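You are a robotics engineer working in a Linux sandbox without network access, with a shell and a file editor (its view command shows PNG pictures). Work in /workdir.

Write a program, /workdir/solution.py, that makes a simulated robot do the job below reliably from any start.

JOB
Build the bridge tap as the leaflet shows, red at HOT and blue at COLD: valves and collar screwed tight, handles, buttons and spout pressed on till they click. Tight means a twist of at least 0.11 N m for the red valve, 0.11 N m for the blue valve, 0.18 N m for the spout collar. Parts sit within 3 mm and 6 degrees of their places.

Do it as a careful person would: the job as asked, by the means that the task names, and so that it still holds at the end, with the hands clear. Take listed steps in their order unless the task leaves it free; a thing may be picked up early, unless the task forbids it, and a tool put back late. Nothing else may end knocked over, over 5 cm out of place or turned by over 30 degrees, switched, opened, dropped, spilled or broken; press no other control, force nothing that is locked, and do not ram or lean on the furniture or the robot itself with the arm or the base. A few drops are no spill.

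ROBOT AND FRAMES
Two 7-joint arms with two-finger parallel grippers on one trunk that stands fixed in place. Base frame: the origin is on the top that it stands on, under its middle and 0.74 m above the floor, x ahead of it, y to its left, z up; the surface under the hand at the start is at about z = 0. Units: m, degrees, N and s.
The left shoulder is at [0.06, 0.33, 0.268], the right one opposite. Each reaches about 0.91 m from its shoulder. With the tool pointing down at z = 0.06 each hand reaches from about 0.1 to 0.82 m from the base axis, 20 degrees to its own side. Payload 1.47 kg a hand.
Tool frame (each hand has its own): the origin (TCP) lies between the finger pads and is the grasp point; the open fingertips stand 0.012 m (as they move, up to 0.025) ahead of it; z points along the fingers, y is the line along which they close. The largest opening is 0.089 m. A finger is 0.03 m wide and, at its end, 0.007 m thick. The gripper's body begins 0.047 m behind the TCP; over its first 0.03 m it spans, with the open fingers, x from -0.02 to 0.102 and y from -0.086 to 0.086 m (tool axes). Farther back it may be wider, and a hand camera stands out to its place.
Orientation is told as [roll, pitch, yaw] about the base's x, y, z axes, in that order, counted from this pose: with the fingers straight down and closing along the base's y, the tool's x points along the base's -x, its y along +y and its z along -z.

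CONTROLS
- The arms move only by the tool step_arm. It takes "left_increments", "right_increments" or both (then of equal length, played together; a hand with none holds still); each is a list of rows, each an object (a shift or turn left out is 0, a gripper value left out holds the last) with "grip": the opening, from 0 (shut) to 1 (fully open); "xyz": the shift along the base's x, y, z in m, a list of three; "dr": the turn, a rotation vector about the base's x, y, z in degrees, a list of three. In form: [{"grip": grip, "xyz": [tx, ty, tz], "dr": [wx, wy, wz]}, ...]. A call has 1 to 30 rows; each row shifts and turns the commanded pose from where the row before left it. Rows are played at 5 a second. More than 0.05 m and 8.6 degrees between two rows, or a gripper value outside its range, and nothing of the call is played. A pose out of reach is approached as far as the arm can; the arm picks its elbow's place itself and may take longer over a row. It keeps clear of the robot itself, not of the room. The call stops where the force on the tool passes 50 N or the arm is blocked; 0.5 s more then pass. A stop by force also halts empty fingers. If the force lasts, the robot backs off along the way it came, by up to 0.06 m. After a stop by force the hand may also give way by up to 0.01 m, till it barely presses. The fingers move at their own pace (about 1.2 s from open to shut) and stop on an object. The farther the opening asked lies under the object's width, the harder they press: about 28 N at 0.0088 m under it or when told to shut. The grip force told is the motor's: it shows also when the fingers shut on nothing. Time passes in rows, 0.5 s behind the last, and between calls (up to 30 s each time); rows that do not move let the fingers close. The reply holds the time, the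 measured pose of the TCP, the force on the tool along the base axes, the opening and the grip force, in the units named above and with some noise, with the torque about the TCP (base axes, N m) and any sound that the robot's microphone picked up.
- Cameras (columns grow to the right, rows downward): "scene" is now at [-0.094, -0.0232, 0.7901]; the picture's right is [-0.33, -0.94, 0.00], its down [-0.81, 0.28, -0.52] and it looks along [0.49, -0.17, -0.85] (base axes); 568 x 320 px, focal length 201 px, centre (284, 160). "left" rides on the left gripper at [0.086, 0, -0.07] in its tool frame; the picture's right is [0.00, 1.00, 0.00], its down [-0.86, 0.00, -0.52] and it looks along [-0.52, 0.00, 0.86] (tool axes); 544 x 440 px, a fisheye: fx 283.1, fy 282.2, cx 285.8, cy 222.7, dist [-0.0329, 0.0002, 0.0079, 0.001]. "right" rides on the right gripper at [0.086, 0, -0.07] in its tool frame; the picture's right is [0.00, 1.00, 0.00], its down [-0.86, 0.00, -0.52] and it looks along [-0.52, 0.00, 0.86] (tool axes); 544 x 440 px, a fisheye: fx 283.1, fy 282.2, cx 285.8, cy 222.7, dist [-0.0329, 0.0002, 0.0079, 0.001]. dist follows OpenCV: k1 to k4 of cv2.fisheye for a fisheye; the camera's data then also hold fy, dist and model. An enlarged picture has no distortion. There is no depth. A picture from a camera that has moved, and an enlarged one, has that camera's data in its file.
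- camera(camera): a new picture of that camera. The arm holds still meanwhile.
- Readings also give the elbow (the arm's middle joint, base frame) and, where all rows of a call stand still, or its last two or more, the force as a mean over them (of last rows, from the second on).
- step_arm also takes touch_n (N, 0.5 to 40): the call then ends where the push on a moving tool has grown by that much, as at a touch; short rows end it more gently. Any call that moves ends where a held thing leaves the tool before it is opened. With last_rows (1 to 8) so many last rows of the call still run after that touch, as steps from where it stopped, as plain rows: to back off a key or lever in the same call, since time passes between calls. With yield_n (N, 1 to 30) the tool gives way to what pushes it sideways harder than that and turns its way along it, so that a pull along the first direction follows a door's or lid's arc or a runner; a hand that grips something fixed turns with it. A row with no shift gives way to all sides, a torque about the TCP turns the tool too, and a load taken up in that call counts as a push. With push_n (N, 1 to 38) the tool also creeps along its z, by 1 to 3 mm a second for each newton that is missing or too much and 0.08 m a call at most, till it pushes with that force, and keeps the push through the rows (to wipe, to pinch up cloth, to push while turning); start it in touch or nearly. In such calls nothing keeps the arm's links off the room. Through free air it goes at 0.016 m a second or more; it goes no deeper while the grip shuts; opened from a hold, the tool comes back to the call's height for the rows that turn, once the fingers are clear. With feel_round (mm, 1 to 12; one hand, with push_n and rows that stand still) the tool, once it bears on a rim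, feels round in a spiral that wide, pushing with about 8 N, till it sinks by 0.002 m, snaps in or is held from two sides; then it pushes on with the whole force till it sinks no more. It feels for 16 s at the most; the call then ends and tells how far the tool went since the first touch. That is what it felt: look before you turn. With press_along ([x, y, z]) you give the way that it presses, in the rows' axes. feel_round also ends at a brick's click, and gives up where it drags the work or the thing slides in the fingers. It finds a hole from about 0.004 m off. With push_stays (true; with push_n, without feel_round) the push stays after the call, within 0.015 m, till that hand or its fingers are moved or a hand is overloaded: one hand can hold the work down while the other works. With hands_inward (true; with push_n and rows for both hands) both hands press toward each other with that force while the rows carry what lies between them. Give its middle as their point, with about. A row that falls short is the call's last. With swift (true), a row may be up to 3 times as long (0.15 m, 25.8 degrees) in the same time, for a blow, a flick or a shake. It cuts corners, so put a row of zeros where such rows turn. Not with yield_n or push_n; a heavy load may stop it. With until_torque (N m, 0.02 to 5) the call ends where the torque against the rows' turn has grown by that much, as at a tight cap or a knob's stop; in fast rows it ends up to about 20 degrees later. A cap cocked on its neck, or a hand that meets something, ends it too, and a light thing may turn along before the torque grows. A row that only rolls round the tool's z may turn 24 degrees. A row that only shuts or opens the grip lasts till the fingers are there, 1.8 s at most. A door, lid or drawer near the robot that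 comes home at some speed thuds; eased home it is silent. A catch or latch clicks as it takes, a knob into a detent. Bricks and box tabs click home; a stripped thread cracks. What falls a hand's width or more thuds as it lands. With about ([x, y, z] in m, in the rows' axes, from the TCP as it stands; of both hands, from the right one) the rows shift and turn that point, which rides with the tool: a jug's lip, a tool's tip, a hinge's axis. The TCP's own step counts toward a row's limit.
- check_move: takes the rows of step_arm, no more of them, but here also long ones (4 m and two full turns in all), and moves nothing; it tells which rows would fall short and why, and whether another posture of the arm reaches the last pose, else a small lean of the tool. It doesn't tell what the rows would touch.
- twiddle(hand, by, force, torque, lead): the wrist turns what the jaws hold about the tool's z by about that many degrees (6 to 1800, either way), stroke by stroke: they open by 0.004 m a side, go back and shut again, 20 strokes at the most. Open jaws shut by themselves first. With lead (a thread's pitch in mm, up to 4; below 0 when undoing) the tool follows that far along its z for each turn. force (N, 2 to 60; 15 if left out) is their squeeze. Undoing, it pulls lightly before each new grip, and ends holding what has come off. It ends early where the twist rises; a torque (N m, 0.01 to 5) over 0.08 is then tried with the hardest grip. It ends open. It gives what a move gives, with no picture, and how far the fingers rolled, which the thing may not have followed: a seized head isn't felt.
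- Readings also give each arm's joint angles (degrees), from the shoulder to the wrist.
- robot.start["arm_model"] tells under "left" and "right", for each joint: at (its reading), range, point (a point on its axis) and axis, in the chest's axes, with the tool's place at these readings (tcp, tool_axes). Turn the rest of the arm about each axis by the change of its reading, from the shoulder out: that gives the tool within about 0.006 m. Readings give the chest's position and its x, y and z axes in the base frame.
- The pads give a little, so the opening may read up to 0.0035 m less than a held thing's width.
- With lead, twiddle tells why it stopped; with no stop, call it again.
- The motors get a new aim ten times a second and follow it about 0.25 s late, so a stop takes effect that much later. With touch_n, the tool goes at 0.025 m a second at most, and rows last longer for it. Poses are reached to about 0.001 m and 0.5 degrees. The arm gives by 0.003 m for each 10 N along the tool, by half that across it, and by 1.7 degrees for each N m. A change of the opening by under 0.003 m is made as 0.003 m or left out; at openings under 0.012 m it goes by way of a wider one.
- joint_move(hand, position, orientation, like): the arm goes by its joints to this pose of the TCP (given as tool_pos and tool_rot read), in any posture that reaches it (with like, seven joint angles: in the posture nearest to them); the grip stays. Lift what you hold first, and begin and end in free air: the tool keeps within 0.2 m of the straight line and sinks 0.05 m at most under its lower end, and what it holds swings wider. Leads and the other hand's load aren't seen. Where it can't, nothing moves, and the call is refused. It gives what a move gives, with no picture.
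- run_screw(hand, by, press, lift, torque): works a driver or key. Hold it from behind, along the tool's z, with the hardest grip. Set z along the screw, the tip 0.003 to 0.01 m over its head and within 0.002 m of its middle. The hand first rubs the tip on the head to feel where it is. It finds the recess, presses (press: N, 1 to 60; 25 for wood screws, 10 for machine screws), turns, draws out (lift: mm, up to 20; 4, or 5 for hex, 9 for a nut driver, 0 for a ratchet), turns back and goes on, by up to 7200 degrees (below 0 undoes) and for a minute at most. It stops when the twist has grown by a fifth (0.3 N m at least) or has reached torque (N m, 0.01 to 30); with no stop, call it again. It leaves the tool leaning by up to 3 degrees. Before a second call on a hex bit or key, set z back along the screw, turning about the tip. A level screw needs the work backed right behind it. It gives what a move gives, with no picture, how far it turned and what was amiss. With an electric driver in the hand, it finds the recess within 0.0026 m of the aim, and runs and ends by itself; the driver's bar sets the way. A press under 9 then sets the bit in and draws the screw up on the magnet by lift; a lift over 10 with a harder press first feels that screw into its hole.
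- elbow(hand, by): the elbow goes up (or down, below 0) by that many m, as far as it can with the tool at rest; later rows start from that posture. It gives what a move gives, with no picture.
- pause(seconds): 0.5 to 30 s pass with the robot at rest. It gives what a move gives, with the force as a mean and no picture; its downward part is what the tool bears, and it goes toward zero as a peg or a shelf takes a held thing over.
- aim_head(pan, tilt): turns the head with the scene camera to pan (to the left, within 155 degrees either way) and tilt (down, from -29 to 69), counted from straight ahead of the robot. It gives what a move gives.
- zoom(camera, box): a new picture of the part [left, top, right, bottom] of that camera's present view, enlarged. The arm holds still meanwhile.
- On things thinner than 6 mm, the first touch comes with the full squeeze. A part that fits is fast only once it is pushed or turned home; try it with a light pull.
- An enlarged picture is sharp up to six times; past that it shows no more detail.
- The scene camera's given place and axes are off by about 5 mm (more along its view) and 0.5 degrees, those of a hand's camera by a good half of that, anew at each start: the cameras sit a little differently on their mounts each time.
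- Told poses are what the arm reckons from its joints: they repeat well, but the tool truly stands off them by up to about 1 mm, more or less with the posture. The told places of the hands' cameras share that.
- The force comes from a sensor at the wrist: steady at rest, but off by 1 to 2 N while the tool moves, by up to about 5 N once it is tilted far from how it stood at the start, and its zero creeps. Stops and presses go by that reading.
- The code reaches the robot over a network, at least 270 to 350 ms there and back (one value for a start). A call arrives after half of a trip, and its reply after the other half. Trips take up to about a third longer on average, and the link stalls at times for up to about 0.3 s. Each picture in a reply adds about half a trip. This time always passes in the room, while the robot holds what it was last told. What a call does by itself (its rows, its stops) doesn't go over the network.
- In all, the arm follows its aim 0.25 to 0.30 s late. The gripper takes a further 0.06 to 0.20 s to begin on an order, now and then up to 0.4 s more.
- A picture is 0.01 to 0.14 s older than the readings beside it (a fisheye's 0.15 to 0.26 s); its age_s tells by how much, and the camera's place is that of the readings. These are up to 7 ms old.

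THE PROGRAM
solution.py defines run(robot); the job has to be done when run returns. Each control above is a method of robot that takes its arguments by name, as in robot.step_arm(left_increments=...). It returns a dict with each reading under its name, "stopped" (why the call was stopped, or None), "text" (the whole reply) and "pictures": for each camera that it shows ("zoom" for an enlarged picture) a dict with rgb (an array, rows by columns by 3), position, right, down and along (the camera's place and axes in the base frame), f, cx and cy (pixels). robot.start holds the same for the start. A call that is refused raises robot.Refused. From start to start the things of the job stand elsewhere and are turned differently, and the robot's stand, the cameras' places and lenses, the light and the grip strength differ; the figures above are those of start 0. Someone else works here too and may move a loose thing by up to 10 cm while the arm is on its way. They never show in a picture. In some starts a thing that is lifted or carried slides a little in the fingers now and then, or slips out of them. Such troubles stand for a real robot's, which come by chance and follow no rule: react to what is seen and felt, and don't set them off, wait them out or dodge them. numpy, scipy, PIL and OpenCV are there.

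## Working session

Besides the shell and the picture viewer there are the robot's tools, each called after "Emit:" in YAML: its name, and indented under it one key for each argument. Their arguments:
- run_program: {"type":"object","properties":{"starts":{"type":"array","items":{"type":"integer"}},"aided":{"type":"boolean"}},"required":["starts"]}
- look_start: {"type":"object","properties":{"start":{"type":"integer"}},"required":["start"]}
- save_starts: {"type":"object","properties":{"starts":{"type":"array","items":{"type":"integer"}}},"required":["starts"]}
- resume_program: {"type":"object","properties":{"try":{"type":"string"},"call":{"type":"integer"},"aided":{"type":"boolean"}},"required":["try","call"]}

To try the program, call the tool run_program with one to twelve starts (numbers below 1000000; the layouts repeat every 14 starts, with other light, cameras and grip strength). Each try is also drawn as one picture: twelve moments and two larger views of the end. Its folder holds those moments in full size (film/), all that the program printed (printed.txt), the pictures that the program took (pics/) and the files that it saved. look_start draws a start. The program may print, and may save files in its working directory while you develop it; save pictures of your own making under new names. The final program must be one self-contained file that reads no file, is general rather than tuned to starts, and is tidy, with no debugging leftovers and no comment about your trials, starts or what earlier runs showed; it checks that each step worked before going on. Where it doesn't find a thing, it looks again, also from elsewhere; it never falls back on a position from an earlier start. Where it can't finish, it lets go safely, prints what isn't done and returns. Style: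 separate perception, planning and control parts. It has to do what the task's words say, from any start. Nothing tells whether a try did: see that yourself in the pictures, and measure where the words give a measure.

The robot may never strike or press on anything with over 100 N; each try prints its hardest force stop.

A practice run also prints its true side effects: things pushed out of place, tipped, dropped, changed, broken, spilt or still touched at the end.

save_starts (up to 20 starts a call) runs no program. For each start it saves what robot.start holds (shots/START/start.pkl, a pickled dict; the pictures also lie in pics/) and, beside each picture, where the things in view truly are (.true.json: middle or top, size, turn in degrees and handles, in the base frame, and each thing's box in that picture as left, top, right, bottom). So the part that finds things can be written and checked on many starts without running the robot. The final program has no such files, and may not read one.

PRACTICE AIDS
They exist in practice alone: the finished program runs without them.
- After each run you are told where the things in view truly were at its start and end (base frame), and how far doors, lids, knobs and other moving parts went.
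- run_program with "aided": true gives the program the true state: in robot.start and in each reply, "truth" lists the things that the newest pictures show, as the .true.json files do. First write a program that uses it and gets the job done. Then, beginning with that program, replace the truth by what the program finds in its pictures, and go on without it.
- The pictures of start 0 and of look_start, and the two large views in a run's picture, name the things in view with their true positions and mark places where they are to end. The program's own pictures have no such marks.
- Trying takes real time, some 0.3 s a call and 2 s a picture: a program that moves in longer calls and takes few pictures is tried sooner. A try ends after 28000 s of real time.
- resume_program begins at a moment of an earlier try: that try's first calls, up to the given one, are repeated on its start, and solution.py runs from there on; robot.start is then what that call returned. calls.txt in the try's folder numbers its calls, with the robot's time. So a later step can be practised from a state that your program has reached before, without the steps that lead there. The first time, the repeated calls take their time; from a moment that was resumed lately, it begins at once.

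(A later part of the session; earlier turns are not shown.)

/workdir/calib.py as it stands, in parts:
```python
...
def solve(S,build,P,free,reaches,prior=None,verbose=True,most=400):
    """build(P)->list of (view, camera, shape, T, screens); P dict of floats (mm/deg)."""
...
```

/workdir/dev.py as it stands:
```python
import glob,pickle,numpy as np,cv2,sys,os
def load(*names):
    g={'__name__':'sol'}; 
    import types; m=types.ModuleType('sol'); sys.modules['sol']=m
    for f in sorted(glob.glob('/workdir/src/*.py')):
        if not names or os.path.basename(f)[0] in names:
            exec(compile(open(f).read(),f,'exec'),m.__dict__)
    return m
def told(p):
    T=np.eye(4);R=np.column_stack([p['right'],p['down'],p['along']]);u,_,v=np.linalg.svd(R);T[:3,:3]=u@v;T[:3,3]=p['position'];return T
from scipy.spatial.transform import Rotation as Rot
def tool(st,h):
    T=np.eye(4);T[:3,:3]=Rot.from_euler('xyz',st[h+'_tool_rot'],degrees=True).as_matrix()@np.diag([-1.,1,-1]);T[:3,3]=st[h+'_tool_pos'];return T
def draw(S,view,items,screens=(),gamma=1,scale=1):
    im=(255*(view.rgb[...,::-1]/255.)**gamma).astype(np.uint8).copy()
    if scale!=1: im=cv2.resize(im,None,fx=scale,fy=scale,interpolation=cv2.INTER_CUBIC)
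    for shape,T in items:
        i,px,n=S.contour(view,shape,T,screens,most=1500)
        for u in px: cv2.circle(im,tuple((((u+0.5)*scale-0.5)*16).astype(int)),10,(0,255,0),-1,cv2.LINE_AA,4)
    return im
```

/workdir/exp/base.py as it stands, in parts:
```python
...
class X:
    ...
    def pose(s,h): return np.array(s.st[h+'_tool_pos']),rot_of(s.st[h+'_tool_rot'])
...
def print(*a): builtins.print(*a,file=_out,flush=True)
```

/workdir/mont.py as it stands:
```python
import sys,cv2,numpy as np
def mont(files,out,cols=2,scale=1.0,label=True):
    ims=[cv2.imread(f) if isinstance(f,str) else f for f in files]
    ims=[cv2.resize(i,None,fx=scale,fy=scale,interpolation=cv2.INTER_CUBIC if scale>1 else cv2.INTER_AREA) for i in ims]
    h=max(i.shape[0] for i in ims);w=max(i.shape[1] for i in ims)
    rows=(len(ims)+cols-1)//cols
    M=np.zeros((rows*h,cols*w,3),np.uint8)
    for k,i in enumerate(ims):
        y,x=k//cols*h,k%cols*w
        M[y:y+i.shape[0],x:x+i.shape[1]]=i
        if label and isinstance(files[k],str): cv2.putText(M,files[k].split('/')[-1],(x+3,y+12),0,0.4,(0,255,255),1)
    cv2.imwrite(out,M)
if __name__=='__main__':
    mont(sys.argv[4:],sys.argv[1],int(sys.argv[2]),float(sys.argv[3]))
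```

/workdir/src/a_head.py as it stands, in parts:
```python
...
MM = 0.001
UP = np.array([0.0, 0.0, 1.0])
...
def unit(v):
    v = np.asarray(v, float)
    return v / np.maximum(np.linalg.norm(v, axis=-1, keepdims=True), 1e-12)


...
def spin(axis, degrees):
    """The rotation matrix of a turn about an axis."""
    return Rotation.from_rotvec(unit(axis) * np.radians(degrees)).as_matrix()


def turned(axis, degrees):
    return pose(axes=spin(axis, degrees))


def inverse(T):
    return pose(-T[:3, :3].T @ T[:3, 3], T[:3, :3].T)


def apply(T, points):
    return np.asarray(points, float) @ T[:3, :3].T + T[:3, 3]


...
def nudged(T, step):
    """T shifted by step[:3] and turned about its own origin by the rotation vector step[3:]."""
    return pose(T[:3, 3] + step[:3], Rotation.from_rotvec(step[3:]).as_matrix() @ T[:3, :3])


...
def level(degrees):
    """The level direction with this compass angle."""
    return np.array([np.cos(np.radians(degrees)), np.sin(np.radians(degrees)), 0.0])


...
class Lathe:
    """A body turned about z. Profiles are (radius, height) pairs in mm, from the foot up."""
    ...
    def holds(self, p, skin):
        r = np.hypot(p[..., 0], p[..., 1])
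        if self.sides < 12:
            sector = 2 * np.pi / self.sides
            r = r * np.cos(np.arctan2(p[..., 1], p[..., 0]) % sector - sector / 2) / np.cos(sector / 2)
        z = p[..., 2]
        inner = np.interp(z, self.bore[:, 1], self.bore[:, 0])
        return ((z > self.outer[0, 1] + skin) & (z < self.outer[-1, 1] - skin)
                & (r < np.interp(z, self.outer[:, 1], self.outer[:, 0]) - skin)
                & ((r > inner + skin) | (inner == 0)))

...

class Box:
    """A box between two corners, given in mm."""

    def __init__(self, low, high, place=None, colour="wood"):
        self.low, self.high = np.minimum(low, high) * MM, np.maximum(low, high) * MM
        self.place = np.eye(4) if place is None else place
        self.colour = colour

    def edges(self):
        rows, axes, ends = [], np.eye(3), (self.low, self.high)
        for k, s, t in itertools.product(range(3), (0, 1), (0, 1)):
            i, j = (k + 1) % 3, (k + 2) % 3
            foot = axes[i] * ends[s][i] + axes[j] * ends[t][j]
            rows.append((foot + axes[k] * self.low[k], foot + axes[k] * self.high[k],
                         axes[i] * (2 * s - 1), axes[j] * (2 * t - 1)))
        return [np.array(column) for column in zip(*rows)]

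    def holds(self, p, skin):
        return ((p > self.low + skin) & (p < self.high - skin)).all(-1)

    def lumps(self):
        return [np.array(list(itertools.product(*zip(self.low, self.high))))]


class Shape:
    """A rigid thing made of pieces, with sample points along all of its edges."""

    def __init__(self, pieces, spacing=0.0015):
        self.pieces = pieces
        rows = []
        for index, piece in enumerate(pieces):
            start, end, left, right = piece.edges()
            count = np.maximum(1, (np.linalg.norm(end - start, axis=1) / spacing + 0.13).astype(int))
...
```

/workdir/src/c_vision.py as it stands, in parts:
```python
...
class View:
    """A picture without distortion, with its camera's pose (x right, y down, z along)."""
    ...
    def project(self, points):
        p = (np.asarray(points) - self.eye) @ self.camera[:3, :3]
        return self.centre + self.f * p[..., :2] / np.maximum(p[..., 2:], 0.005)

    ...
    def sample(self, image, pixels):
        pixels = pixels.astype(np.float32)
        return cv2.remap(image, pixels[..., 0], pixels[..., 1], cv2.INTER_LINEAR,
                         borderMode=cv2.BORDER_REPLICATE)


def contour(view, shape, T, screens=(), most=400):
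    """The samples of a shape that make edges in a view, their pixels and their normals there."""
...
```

View /workdir/m.png

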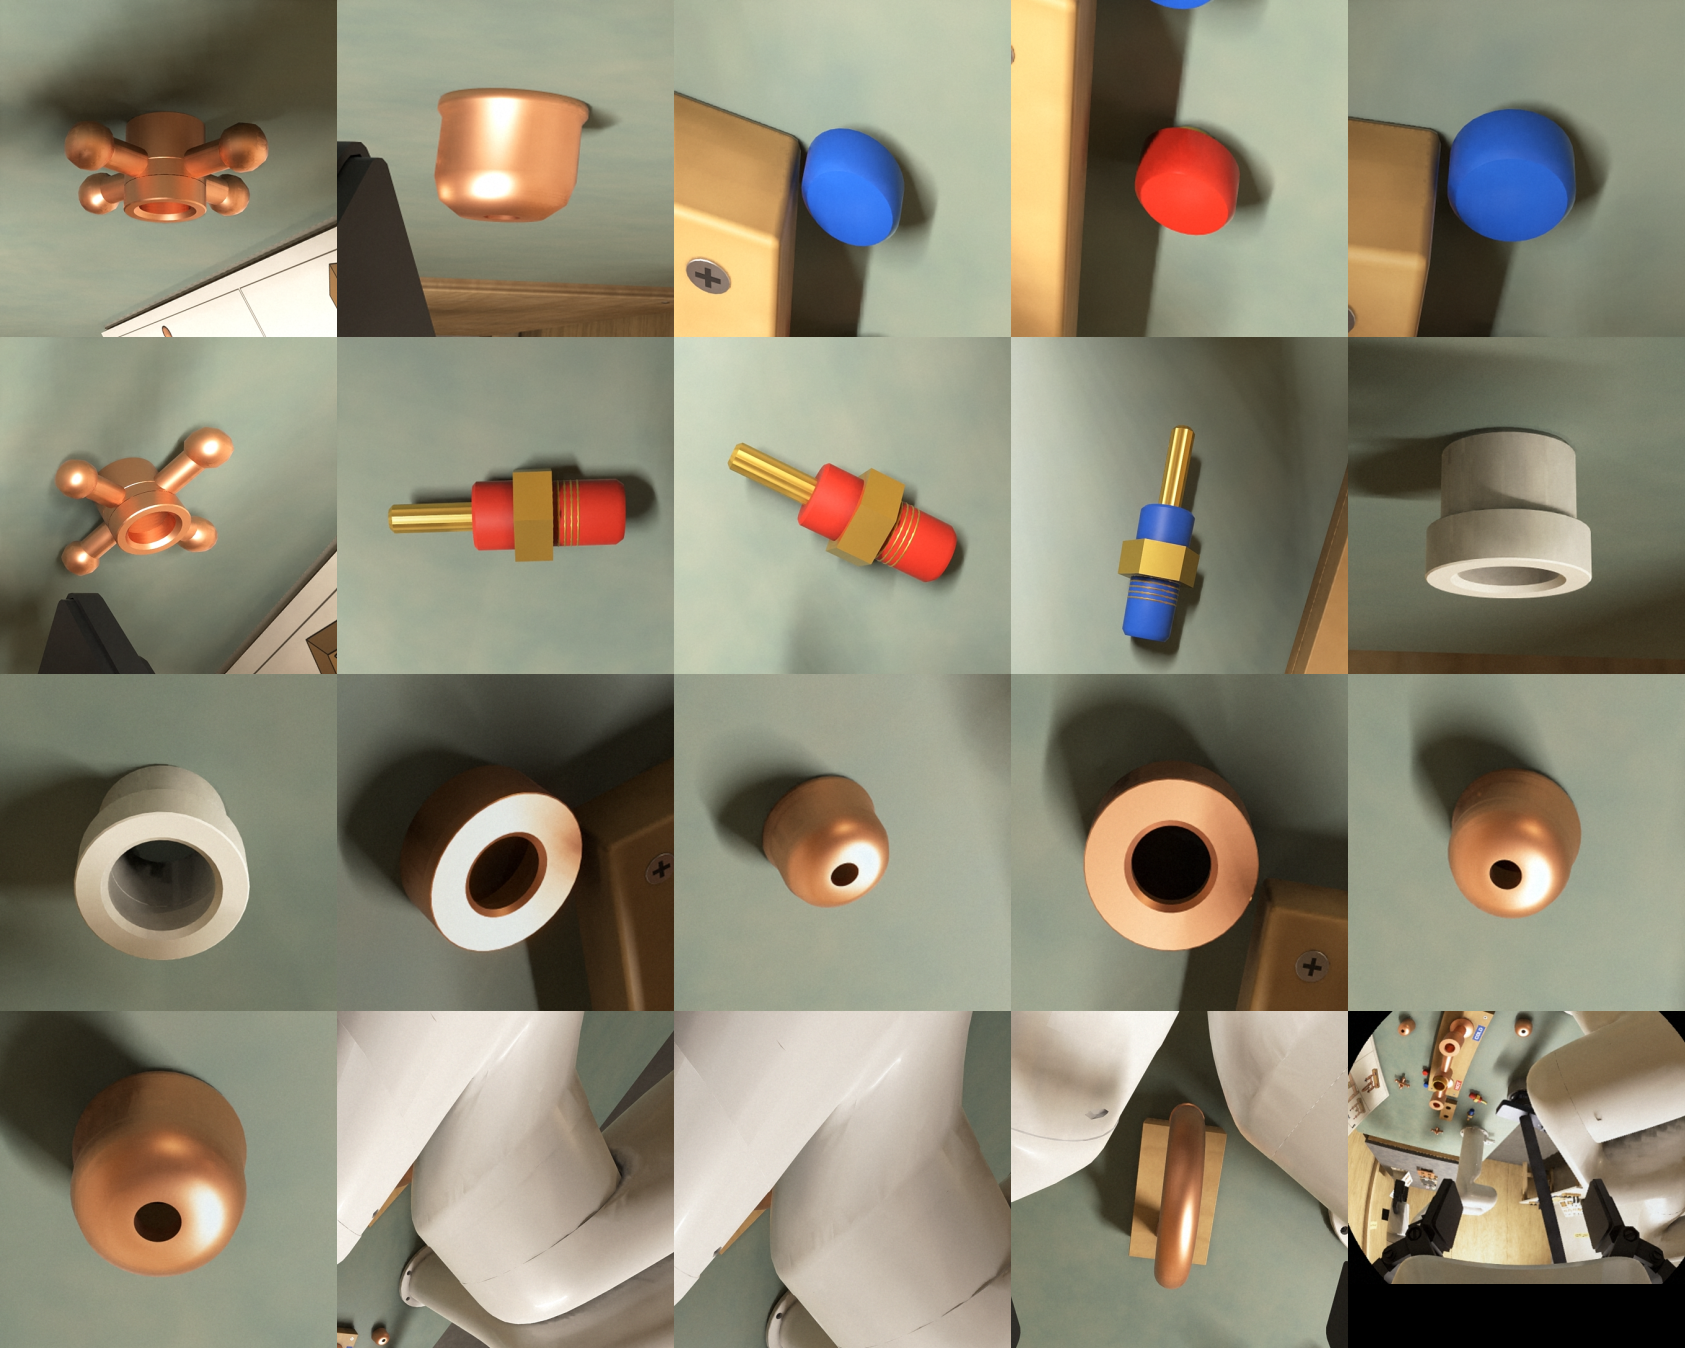

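View /workdir/m2.png

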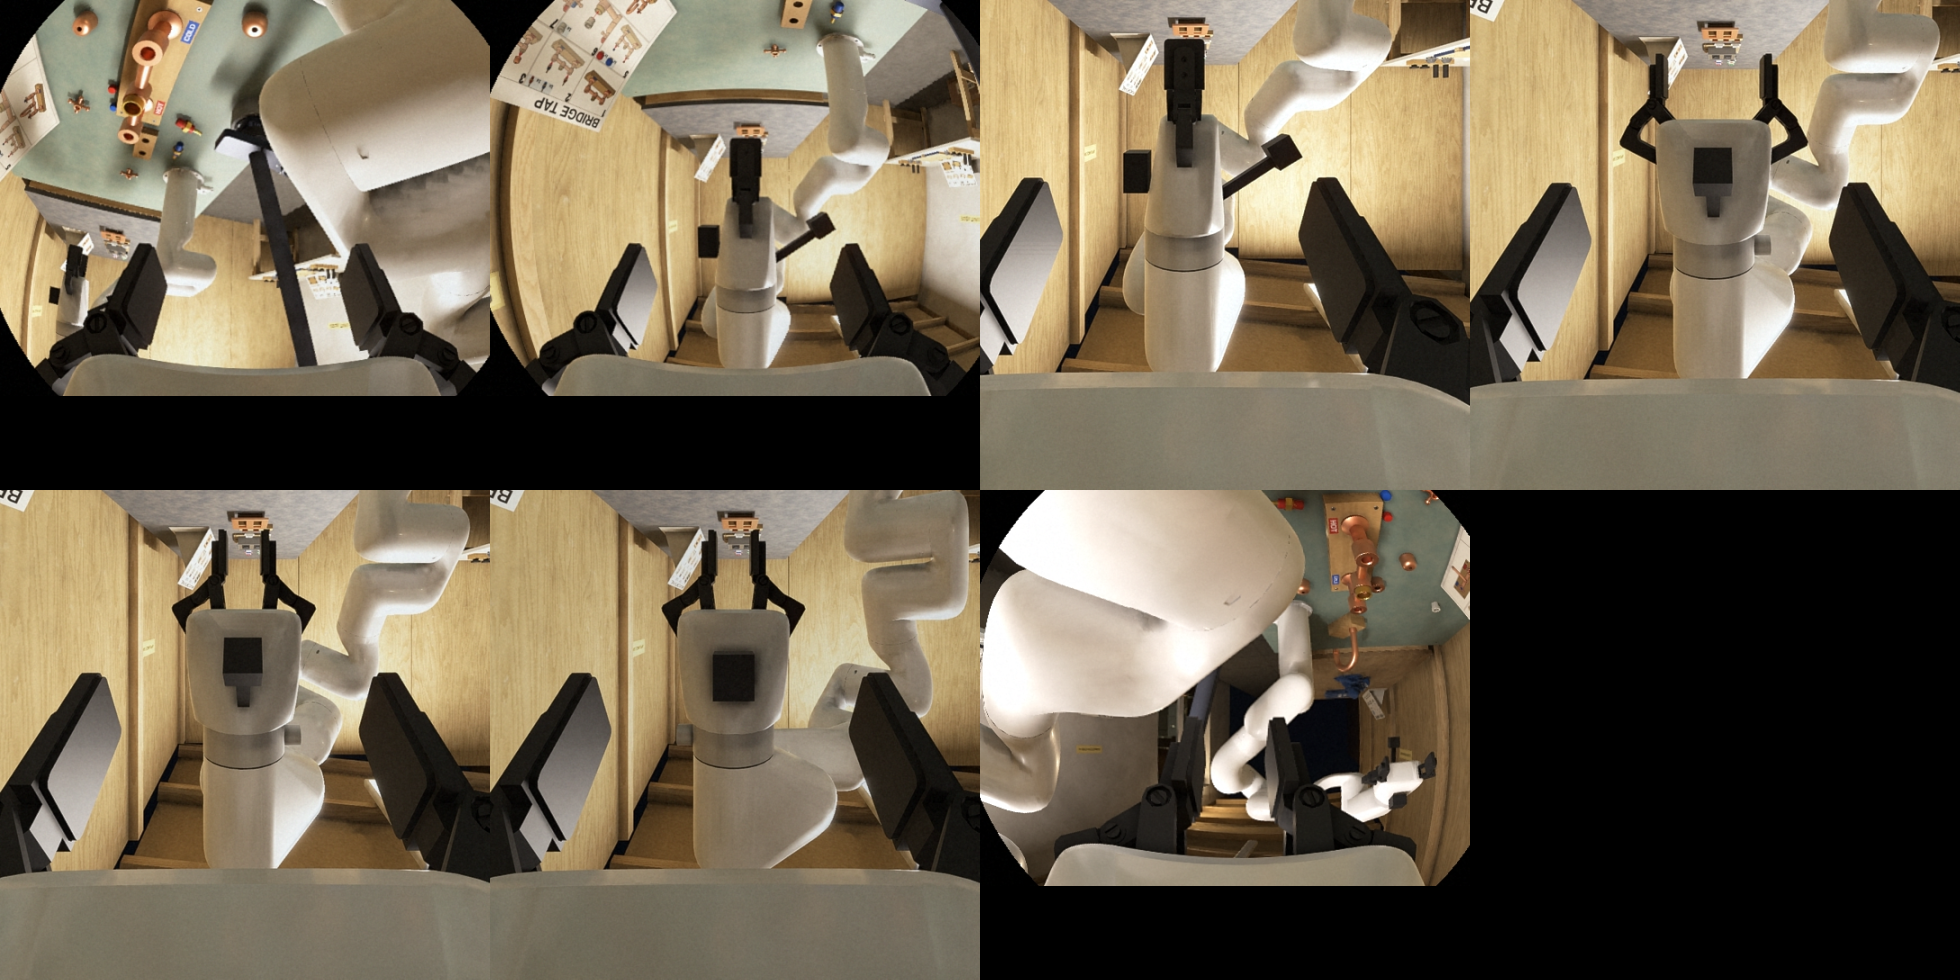

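```bash
cd /workdir
cat > c2.py <<'E'
from dev import *; import calib,json
from mont import mont
S=load('a','c')
L=pickle.load(open('runs/006_start1/log.pkl','rb'))
def frompng(n):
    p=json.load(open(f'runs/004_start1/pics/{n:03d}_zoom.json')); p['rgb']=cv2.imread(f'runs/004_start1/pics/{n:03d}_zoom.png')[...,::-1].copy(); return dict(pic=p,hand='left')
a=np.array([-0.5172,0,0.8559]);M0=S.pose([0.086,0,-0.07],np.column_stack([[0,1,0],np.cross(S.unit(a),[0,1,0]),S.unit(a)]))
corr=S.inverse(M0)@S.nudged(M0,np.r_[0,0.0002,0,np.radians([-0.02,-0.16,-0.32])])
def arc(r0,z0,R,Z,n=5): return [(r0+R*np.cos(t),z0+Z*np.sin(t)) for t in np.linspace(0,np.pi/2,n)]
def valve(P): return S.Shape([S.Lathe([(P['r0']-P['c'],0),(P['r0'],P['c']),(P['r0'],P['z1'])]),S.Lathe([(P['R'],P['z1']),(P['R'],P['z2'])],sides=6),S.Lathe([(P['r2'],P['z2']),(P['r2'],P['z3'])]),S.Lathe([(P['rs'],P['z3']),(P['rs'],P['h']-1),(P['rs']-1,P['h'])])])
def handle(P):
    ps=[S.Lathe([(P['r'],0),(P['r'],P['h'])],[(0,0),(0,P['zb']),(P['rb'],P['zb']),(P['rb'],P['h']-P['cz']),(P['rc'],P['h'])])]
    for k in range(4):
        pl=S.turned([0,0,1],90*k)@S.pose([0,0,P['za']/1000],S.spin([0,1,0],90))
        ps.append(S.Lathe([(P['ra'],9)]+[(P['ra'],P['d']-4)]+[(P['rk']*np.cos(t),P['d']+P['rk']*np.sin(t)) for t in np.radians([-35,-10,10,30,50,70,89])],place=pl,sides=24))
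    return S.Shape(ps)
def button(P): return S.Shape([S.Lathe([(P['rs'],0),(P['rs'],P['z1']),(P['r'],P['z1']),(P['r'],P['h']-P['cz']),(P['rt'],P['h'])])])
def shroud(P): return S.Shape([S.Lathe([(P['rf'],0),(P['rf'],P['zf']),(P['r'],P['zf']+1)]+arc(P['r1']-P['a'],P['h']-P['b'],P['a'],P['b']),[(P['rh'],0),(P['rh'],P['h'])])])
def bush(P): return S.Shape([S.Lathe([(P['r0'],0),(P['r0'],P['z1']),(P['r'],P['z1']),(P['r'],P['h'])],[(P['rb'],0),(P['rb'],P['h']-P['cz']),(P['rc'],P['h'])])])
def collar(P): return S.Shape([S.Lathe([(P['r'],0),(P['r'],P['h'])],[(16.5,0),(16.5,P['zi']),(P['rb'],P['zi']),(P['rb'],P['h']-P['cz']),(P['rc'],P['h'])])])
jobs=dict(
 valve=(valve,dict(r0=9,c=1.5,z1=20,R=13.86,z2=30,r2=9,z3=42,rs=4,h=66,x=113,y=92,z=12,yaw=163,pitch=90,roll=0),[L[6],L[7],frompng(10)],['h']),
 handle=(handle,dict(r=10,h=22,zb=15,rb=6.3,cz=1.5,rc=8,za=13,ra=3.5,d=24,rk=5.5,x=379,y=111,yaw=74),[L[0],L[5],frompng(20)],[]),
 button=(button,dict(rs=6,z1=6,r=9.5,h=16,cz=1.5,rt=8,x=291,y=95),[L[2],L[4],frompng(19)],[]),
 shroud=(shroud,dict(rf=18.5,zf=1.5,r=17.5,r1=17.2,a=9,b=9,h=31,rh=4.5,x=371,y=-97),[L[1],frompng(29),L[15]],[]),
 bush=(bush,dict(r0=12.5,z1=17,r=15,h=25,rb=9,cz=1.5,rc=10.5,x=535,y=-325),[L[9],L[10]],[]),
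 collar=(collar,dict(r=21,h=25,zi=20,rb=9.2,cz=1.5,rc=10.7,x=305,y=-199),[frompng(28),L[11],L[13]],[]))
ims=[]
for name,(fn,P,ls,fix) in jobs.items():
    V=[S.View(l['pic'],told(l['pic'])) for l in ls]
    for i in range(1,len(V)): P[f'u{i}']=0;P[f'v{i}']=0
    def build(P):
        sh=fn(P);T=S.pose(np.array([P['x'],P['y'],P.get('z',0)])/1000,S.spin([0,0,1],P.get('yaw',0))@S.spin([0,1,0],P.get('pitch',0))@S.spin([0,0,1],P.get('roll',0)+(0 if name!='valve' else 30)))
        if name=='valve': T=T@S.pose([0,0,-0.033])
        return [(v,told(l['pic'])@(corr if l['hand']=='left' else np.eye(4))@S.pose([P.get(f'u{i}',0)/1000,P.get(f'v{i}',0)/1000,0]),sh,T,()) for i,(v,l) in enumerate(zip(V,ls))]
    pk=[k for k in P if k in('x','y','yaw','pitch','roll') or k[0] in 'uv']
    P=calib.solve(S,build,P,pk,[25,20,15,10,8],verbose=False)
    P=calib.solve(S,build,P,[k for k in P if k not in fix],[12,10,8,6,4,3,2],prior={k:1 for k in P},verbose=False)
    print(name,calib.fmt(P)); ims+=[draw(S,it[0],[it[2:4]],gamma=0.7)[72:472,72:472] for it in build(P)[:2]]
mont(ims,'m.png',4)
E
time python3 c2.py
```

```text
valve r0=8.86 c=0.16 z1=19.73 R=13.88 z2=30.47 r2=9.41 z3=41.92 rs=3.97 h=66.00 x=113.05 y=91.74 z=11.69 yaw=163.20 pitch=90.47 roll=-0.05 u1=0.20 v1=-0.05 u2=0.27 v2=0.29
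handle r=9.94 h=21.97 zb=16.15 rb=6.33 cz=1.24 rc=7.57 za=11.98 ra=3.61 d=24.19 rk=5.65 x=377.98 y=110.97 yaw=73.54 u1=-0.34 v1=-0.13 u2=0.29 v2=-0.56
button rs=5.27 z1=5.64 r=9.52 h=15.41 cz=1.93 rt=8.21 x=290.49 y=94.88 u1=-0.19 v1=-0.05 u2=1.06 v2=-0.57
shroud rf=19.90 zf=0.22 r=18.77 r1=18.50 a=8.58 b=11.09 h=30.46 rh=4.69 x=371.29 y=-101.78 u1=-3.22 v1=-0.35 u2=0.01 v2=-4.76
bush r0=12.93 z1=15.49 r=15.37 h=24.71 rb=9.45 cz=1.23 rc=10.72 x=541.66 y=-325.64 u1=-2.60 v1=3.36
collar r=20.85 h=25.29 zi=19.53 rb=9.58 cz=1.68 rc=11.22 x=304.71 y=-199.44 u1=2.12 v1=-1.75 u2=2.45 v2=-1.59
real	0m5.254s
user	0m5.281s
sys	0m0.120s
```

View /workdir/m.png

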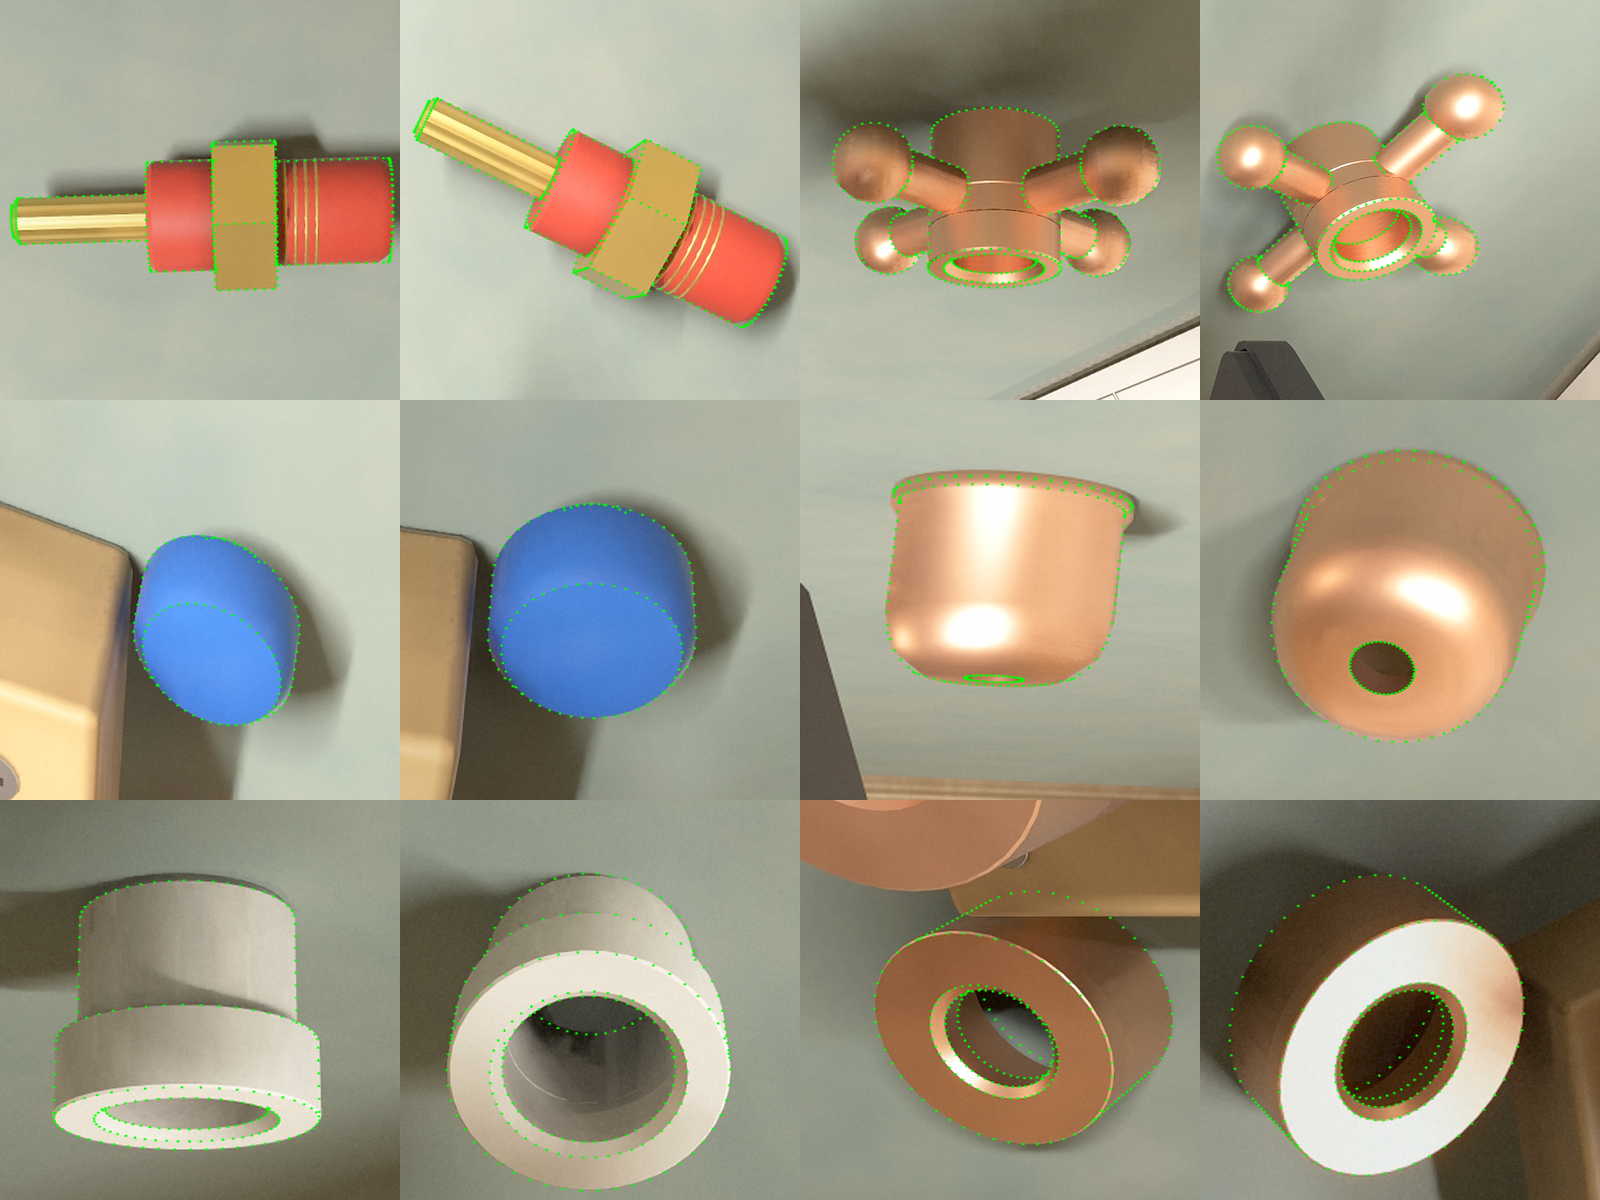

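```bash
cd /workdir; cat > c3.py <<'E'
from dev import *; import calib,json
from mont import mont
S=load('a','c')
L=[l for l in pickle.load(open('runs/005_start1/log.pkl','rb')) if l['tag'][:7] in('fingerL','fingerR')]
a=np.array([-0.5172,0,0.8559]);M0=S.pose([0.086,0,-0.07],np.column_stack([[0,1,0],np.cross(S.unit(a),[0,1,0]),S.unit(a)]))
V=[S.View(l['pic'],np.eye(4)) for l in L]
gaps={'1':88.8,'0.75':66.8,'0.5':44.7,'0.35':30.9,'0.2':18.1,'0':0}
def fingers(P,g):
    tip=55*np.sqrt(1-((g/2-9)/55)**2)-29.9+P['dz']; h=g/2+P['dy']; ps=[]
    for s in(-1,1):
        ps.append(S.Box([-P['px'],s*h,tip-P['p1']],[P['px'],s*(h+2),tip-P['p0']]))
        ps.append(S.Box([-P['fx'],s*(h+2),tip-40],[P['fx'],s*(h+P['fy']),tip]))
        ps.append(S.Box([-P['bx'],s*(h+P['fy']),tip-36],[P['bx'],s*(h+P['by']),tip-P['bz']]))
    return S.Shape(ps,0.001)
P=dict(dz=0,dy=0,px=15,p0=1.5,p1=38.5,fx=16,fy=6.3,bx=15,by=11,bz=14,tx=-0.03,ty=0.14,tz=0,rx=-0.035,ry=-0.13,rz=-0.28)
for k,g in gaps.items(): P['g'+k]=g
def build(P):
    M=S.nudged(M0,np.r_[np.array([P['tx'],P['ty'],P['tz']])/1000,np.radians([P['rx'],P['ry'],P['rz']])])
    return [(v,M,fingers(P,P['g'+l['tag'][7:]]),np.eye(4),()) for v,l in zip(V,L)]
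P=calib.solve(S,build,P,['dz','px','p0','p1','fx','fy','bx','by','bz'],[12,10,8,6],prior={k:1 for k in P})
P=calib.solve(S,build,P,[k for k in P if k[0] not in 'tr' and k!='dy'],[6,4,3,2],prior={k:1 for k in P})
print(calib.fmt(P))
mont([draw(S,it[0],[it[2:4]],gamma=0.5) for it in [build(P)[i] for i in (0,1,4,5,8,10)]],'m.png',3)
E
time python3 c3.py
```

```text
reach 12 n 6017 median |e| 2.176 inl 0.24
reach 10 n 5999 median |e| 1.764 inl 0.28
reach 8 n 6114 median |e| 1.485 inl 0.31
reach 6 n 6104 median |e| 1.273 inl 0.33
reach 6 n 6112 median |e| 1.207 inl 0.36
reach 4 n 6101 median |e| 1.007 inl 0.39
reach 3 n 6086 median |e| 0.861 inl 0.40
reach 2 n 6078 median |e| 0.608 inl 0.42
dz=1.19 dy=0.00 px=15.38 p0=2.17 p1=39.81 fx=15.39 fy=7.36 bx=15.43 by=11.55 bz=15.02 tx=-0.03 ty=0.14 tz=0.00 rx=-0.04 ry=-0.13 rz=-0.28 g1=89.28 g0.75=67.07 g0.5=44.98 g0.35=30.95 g0.2=17.79 g0=0.16
real	0m3.898s
user	0m3.837s
sys	0m0.240s
```

View /workdir/m.png

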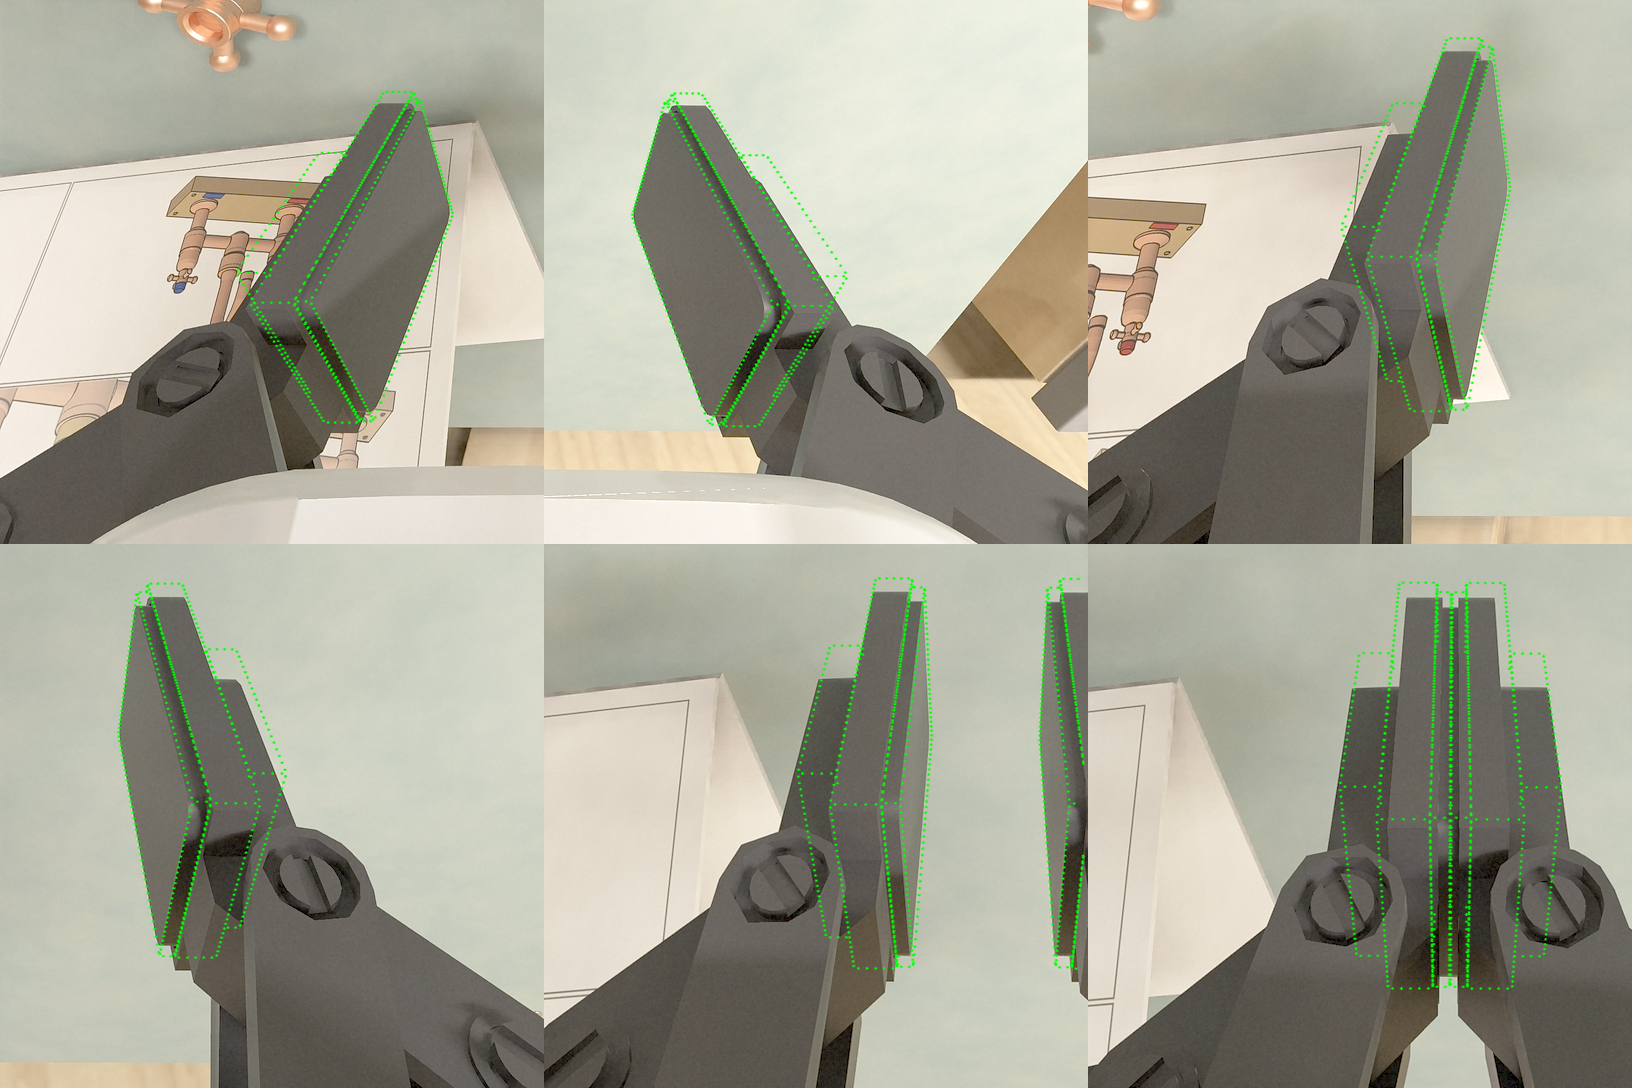

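```bash
cd /workdir; python3 - <<'E'
import re
s=open('src/a_head.py').read()
i=s.index('class Box:'); j=s.index('class Shape:')
s=s[:i]+'''class Prism:
    """A convex outline (anticlockwise, mm) drawn out along z between two heights."""

    def __init__(self, outline, low, high, place=None, colour="wood"):
        self.outline = np.array(outline, float) * MM
        self.low, self.high = min(low, high) * MM, max(low, high) * MM
        side = unit(np.roll(self.outline, -1, 0) - self.outline)
        self.normals = np.c_[side[:, 1], -side[:, 0], np.zeros(len(side))]
        self.place = np.eye(4) if place is None else place
        self.colour = colour

    def ring(self, z):
        return np.c_[self.outline, np.full(len(self.outline), z)]

    def edges(self):
        foot, top, up = self.ring(self.low), self.ring(self.high), np.tile(UP, (len(self.outline), 1))
        return [np.vstack(column) for column in zip(
            (foot, np.roll(foot, -1, 0), self.normals, -up), (top, np.roll(top, -1, 0), self.normals, up),
            (foot, top, self.normals, np.roll(self.normals, 1, 0)))]

    def holds(self, p, skin):
        sides = (self.outline * self.normals[:, :2]).sum(1)
        return (p[:, 2] > self.low + skin) & (p[:, 2] < self.high - skin) & (p @ self.normals.T < sides - skin).all(1)

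    def lumps(self):
        return [np.vstack([self.ring(self.low), self.ring(self.high)])]


def rectangle(x0, x1, y0, y1, corner=0.0):
    """The outline of a rectangle, with rounded corners if a radius is given."""
    centres = ((x1 - corner, y1 - corner), (x0 + corner, y1 - corner),
               (x0 + corner, y0 + corner), (x1 - corner, y0 + corner))
    return [(x, y) + corner * level(90 * k + a)[:2]
            for k, (x, y) in enumerate(centres) for a in ((0, 30, 60, 90) if corner else (0,))]


'''+s[j:]
s=s.replace('''        if self.sides < 12:
            sector = 2 * np.pi / self.sides
            r = r * np.cos(np.arctan2(p[..., 1], p[..., 0]) % sector - sector / 2) / np.cos(sector / 2)
''','')
open('src/a_head.py','w').write(s)
s=open('c3.py').read()
i=s.index('    for s in(-1,1):'); j=s.index('    return S.Shape')
s=s[:i]+'''    pl=S.turned([1,0,0],90)
    for s in(-1,1):
        ps.append(S.Prism(S.rectangle(-P['px'],P['px'],tip-P['p1'],tip-P['p0'],P['pr']),s*h,s*(h+P['py']),pl))
        ps.append(S.Prism(S.rectangle(-P['fx'],P['fx'],tip-P['f1'],tip,P['fr']),s*(h+P['py']),s*(h+P['fy']),pl))
        ps.append(S.Prism(S.rectangle(-P['bx'],P['bx'],tip-38,tip-P['bz']),s*(h+P['fy']),s*(h+P['by']),pl))
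'''+s[j:]
s=s.replace("P=dict(dz=0,dy=0,px=15,p0=1.5,p1=38.5,fx=16,fy=6.3,bx=15,by=11,bz=14,","P=dict(dz=0,dy=0,px=15,p0=1,p1=38.5,pr=3,py=2,fx=16,f1=40,fr=3.5,fy=6.7,bx=10,by=12,bz=13,")
s=s.replace("'fx','fy'","'fx','fy','fr','pr'")
s=s.replace("mont([","""P2=calib.solve(S,build,P,['tx','ty','tz','rx','ry','rz'],[3,2,2],prior={k:1 for k in P});print(calib.fmt(P2))
mont([""").replace("(0,1,4,5,8,10)]],'m.png',3","(0,5,10)]],'m.png',3")
open('c3.py','w').write(s)
E
python3 c3.py
```

```text
reach 12 n 5461 median |e| 1.686 inl 0.32
reach 10 n 5549 median |e| 1.481 inl 0.34
reach 8 n 5527 median |e| 1.303 inl 0.36
reach 6 n 5530 median |e| 1.183 inl 0.38
reach 6 n 5530 median |e| 1.152 inl 0.41
reach 4 n 5620 median |e| 0.988 inl 0.45
reach 3 n 5583 median |e| 0.897 inl 0.46
reach 2 n 5565 median |e| 0.709 inl 0.47
dz=0.71 dy=0.00 px=15.02 p0=2.22 p1=39.57 pr=3.53 py=2.21 fx=15.07 f1=39.79 fr=3.71 fy=7.54 bx=9.15 by=13.22 bz=13.95 tx=-0.03 ty=0.14 tz=0.00 rx=-0.04 ry=-0.13 rz=-0.28 g1=88.83 g0.75=66.95 g0.5=44.85 g0.35=30.77 g0.2=17.67 g0=-0.46
reach 3 n 5426 median |e| 0.725 inl 0.50
reach 2 n 5357 median |e| 0.667 inl 0.49
reach 2 n 5355 median |e| 0.658 inl 0.49
dz=0.71 dy=0.00 px=15.02 p0=2.22 p1=39.57 pr=3.53 py=2.21 fx=15.07 f1=39.79 fr=3.71 fy=7.54 bx=9.15 by=13.22 bz=13.95 tx=-0.06 ty=0.30 tz=-0.02 rx=-0.02 ry=-0.10 rz=-0.21 g1=88.83 g0.75=66.95 g0.5=44.85 g0.35=30.77 g0.2=17.67 g0=-0.46
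```

View /workdir/m.png

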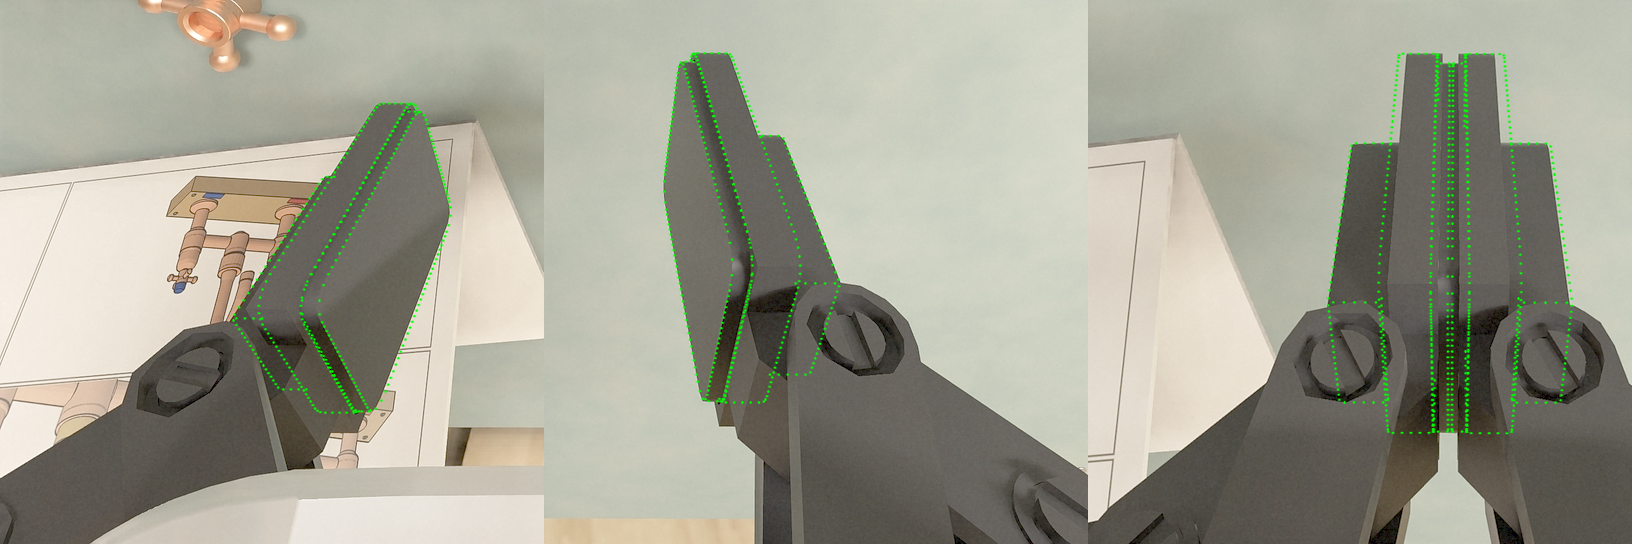

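```bash
cd /workdir; cat >> src/c_vision.py <<'E'
def silhouette(view, shape, T, canvas=None, value=None):
    """The pixels that a shape covers; with value, a function of the colour, each piece gets its own."""
    canvas = np.zeros(view.rgb.shape[:2], np.uint8) if canvas is None else canvas
    lumps = [(apply(T, lump), colour) for lump, colour in shape.lumps]
    for lump, colour in sorted(lumps, key=lambda item: -np.linalg.norm(item[0].mean(0) - view.eye)):
        if ((lump - view.eye) @ view.camera[:3, 2]).max() > 0.005:
            hull = cv2.convexHull(np.clip(view.project(lump) * 8, -1e5, 1e5).astype(np.int32))
            cv2.fillConvexPoly(canvas, hull, 255 if value is None else value(colour), shift=3)
    return canvas


def outline(view, shape, T, screens=(), most=400):
    """The part of the contour that stands against the background, with outward normals."""
    index, pixels, normals = contour(view, shape, T, screens, 3 * most)
    if len(index) == 0:
        return index, pixels, normals
    covered = view.sample(silhouette(view, shape, T), pixels[:, None] + normals[:, None] * [[-2.5], [2.5]]) > 128
    rim = covered[:, 0] != covered[:, 1]
    return index[rim], pixels[rim], (normals * np.where(covered[:, :1], 1, -1))[rim]


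E
python3 - <<'E'
s=open('c3.py').read()
s=s.replace("def build(P):","""_c=S.contour
def only(view,shape,T,scr=(),most=400):
    S.contour=_c; i,px,n=S.outline(view,shape,T,scr,most); S.contour=only
    tip=shape.points[:,2].max(); p=shape.points[i]
    k=(p[:,2]>tip-0.024)|((shape.owner[i]%3==0)&(p[:,2]>tip-0.034))
    return i[k],px[k],n[k]
S.contour=only
def build(P):""").replace("fy=6.7","fy=6.2").replace("and k!='dy'","and k not in('dy','p1','f1')").replace("(0,5,10)","(0,5,8)")
s=s.replace("L=[l for","L=[l for").replace("in('fingerL','fingerR')]","in('fingerL','fingerR') and l['tag'][7:]!='0']")
open('c3.py','w').write(s)
E
python3 c3.py
```

```text
reach 12 n 1107 median |e| 0.918 inl 0.55
reach 10 n 1170 median |e| 0.903 inl 0.56
reach 8 n 1187 median |e| 0.917 inl 0.56
reach 6 n 1187 median |e| 0.937 inl 0.57
reach 6 n 1186 median |e| 0.965 inl 0.55
reach 4 n 1174 median |e| 0.558 inl 0.57
reach 3 n 1170 median |e| 0.511 inl 0.57
reach 2 n 1145 median |e| 0.354 inl 0.57
dz=-0.50 dy=0.00 px=14.73 p0=1.15 p1=38.50 pr=2.83 py=1.99 fx=16.10 f1=40.00 fr=3.88 fy=6.88 bx=7.98 by=13.87 bz=11.53 tx=-0.03 ty=0.14 tz=0.00 rx=-0.04 ry=-0.13 rz=-0.28 g1=88.71 g0.75=66.64 g0.5=44.70 g0.35=30.75 g0.2=18.37 g0=0.00
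reach 3 n 1145 median |e| 0.612 inl 0.70
reach 2 n 1147 median |e| 0.614 inl 0.70
reach 2 n 1148 median |e| 0.609 inl 0.70
dz=-0.50 dy=0.00 px=14.73 p0=1.15 p1=38.50 pr=2.83 py=1.99 fx=16.10 f1=40.00 fr=3.88 fy=6.88 bx=7.98 by=13.87 bz=11.53 tx=-0.07 ty=-0.06 tz=0.42 rx=-0.12 ry=-0.25 rz=-0.37 g1=88.71 g0.75=66.64 g0.5=44.70 g0.35=30.75 g0.2=18.37 g0=0.00
```

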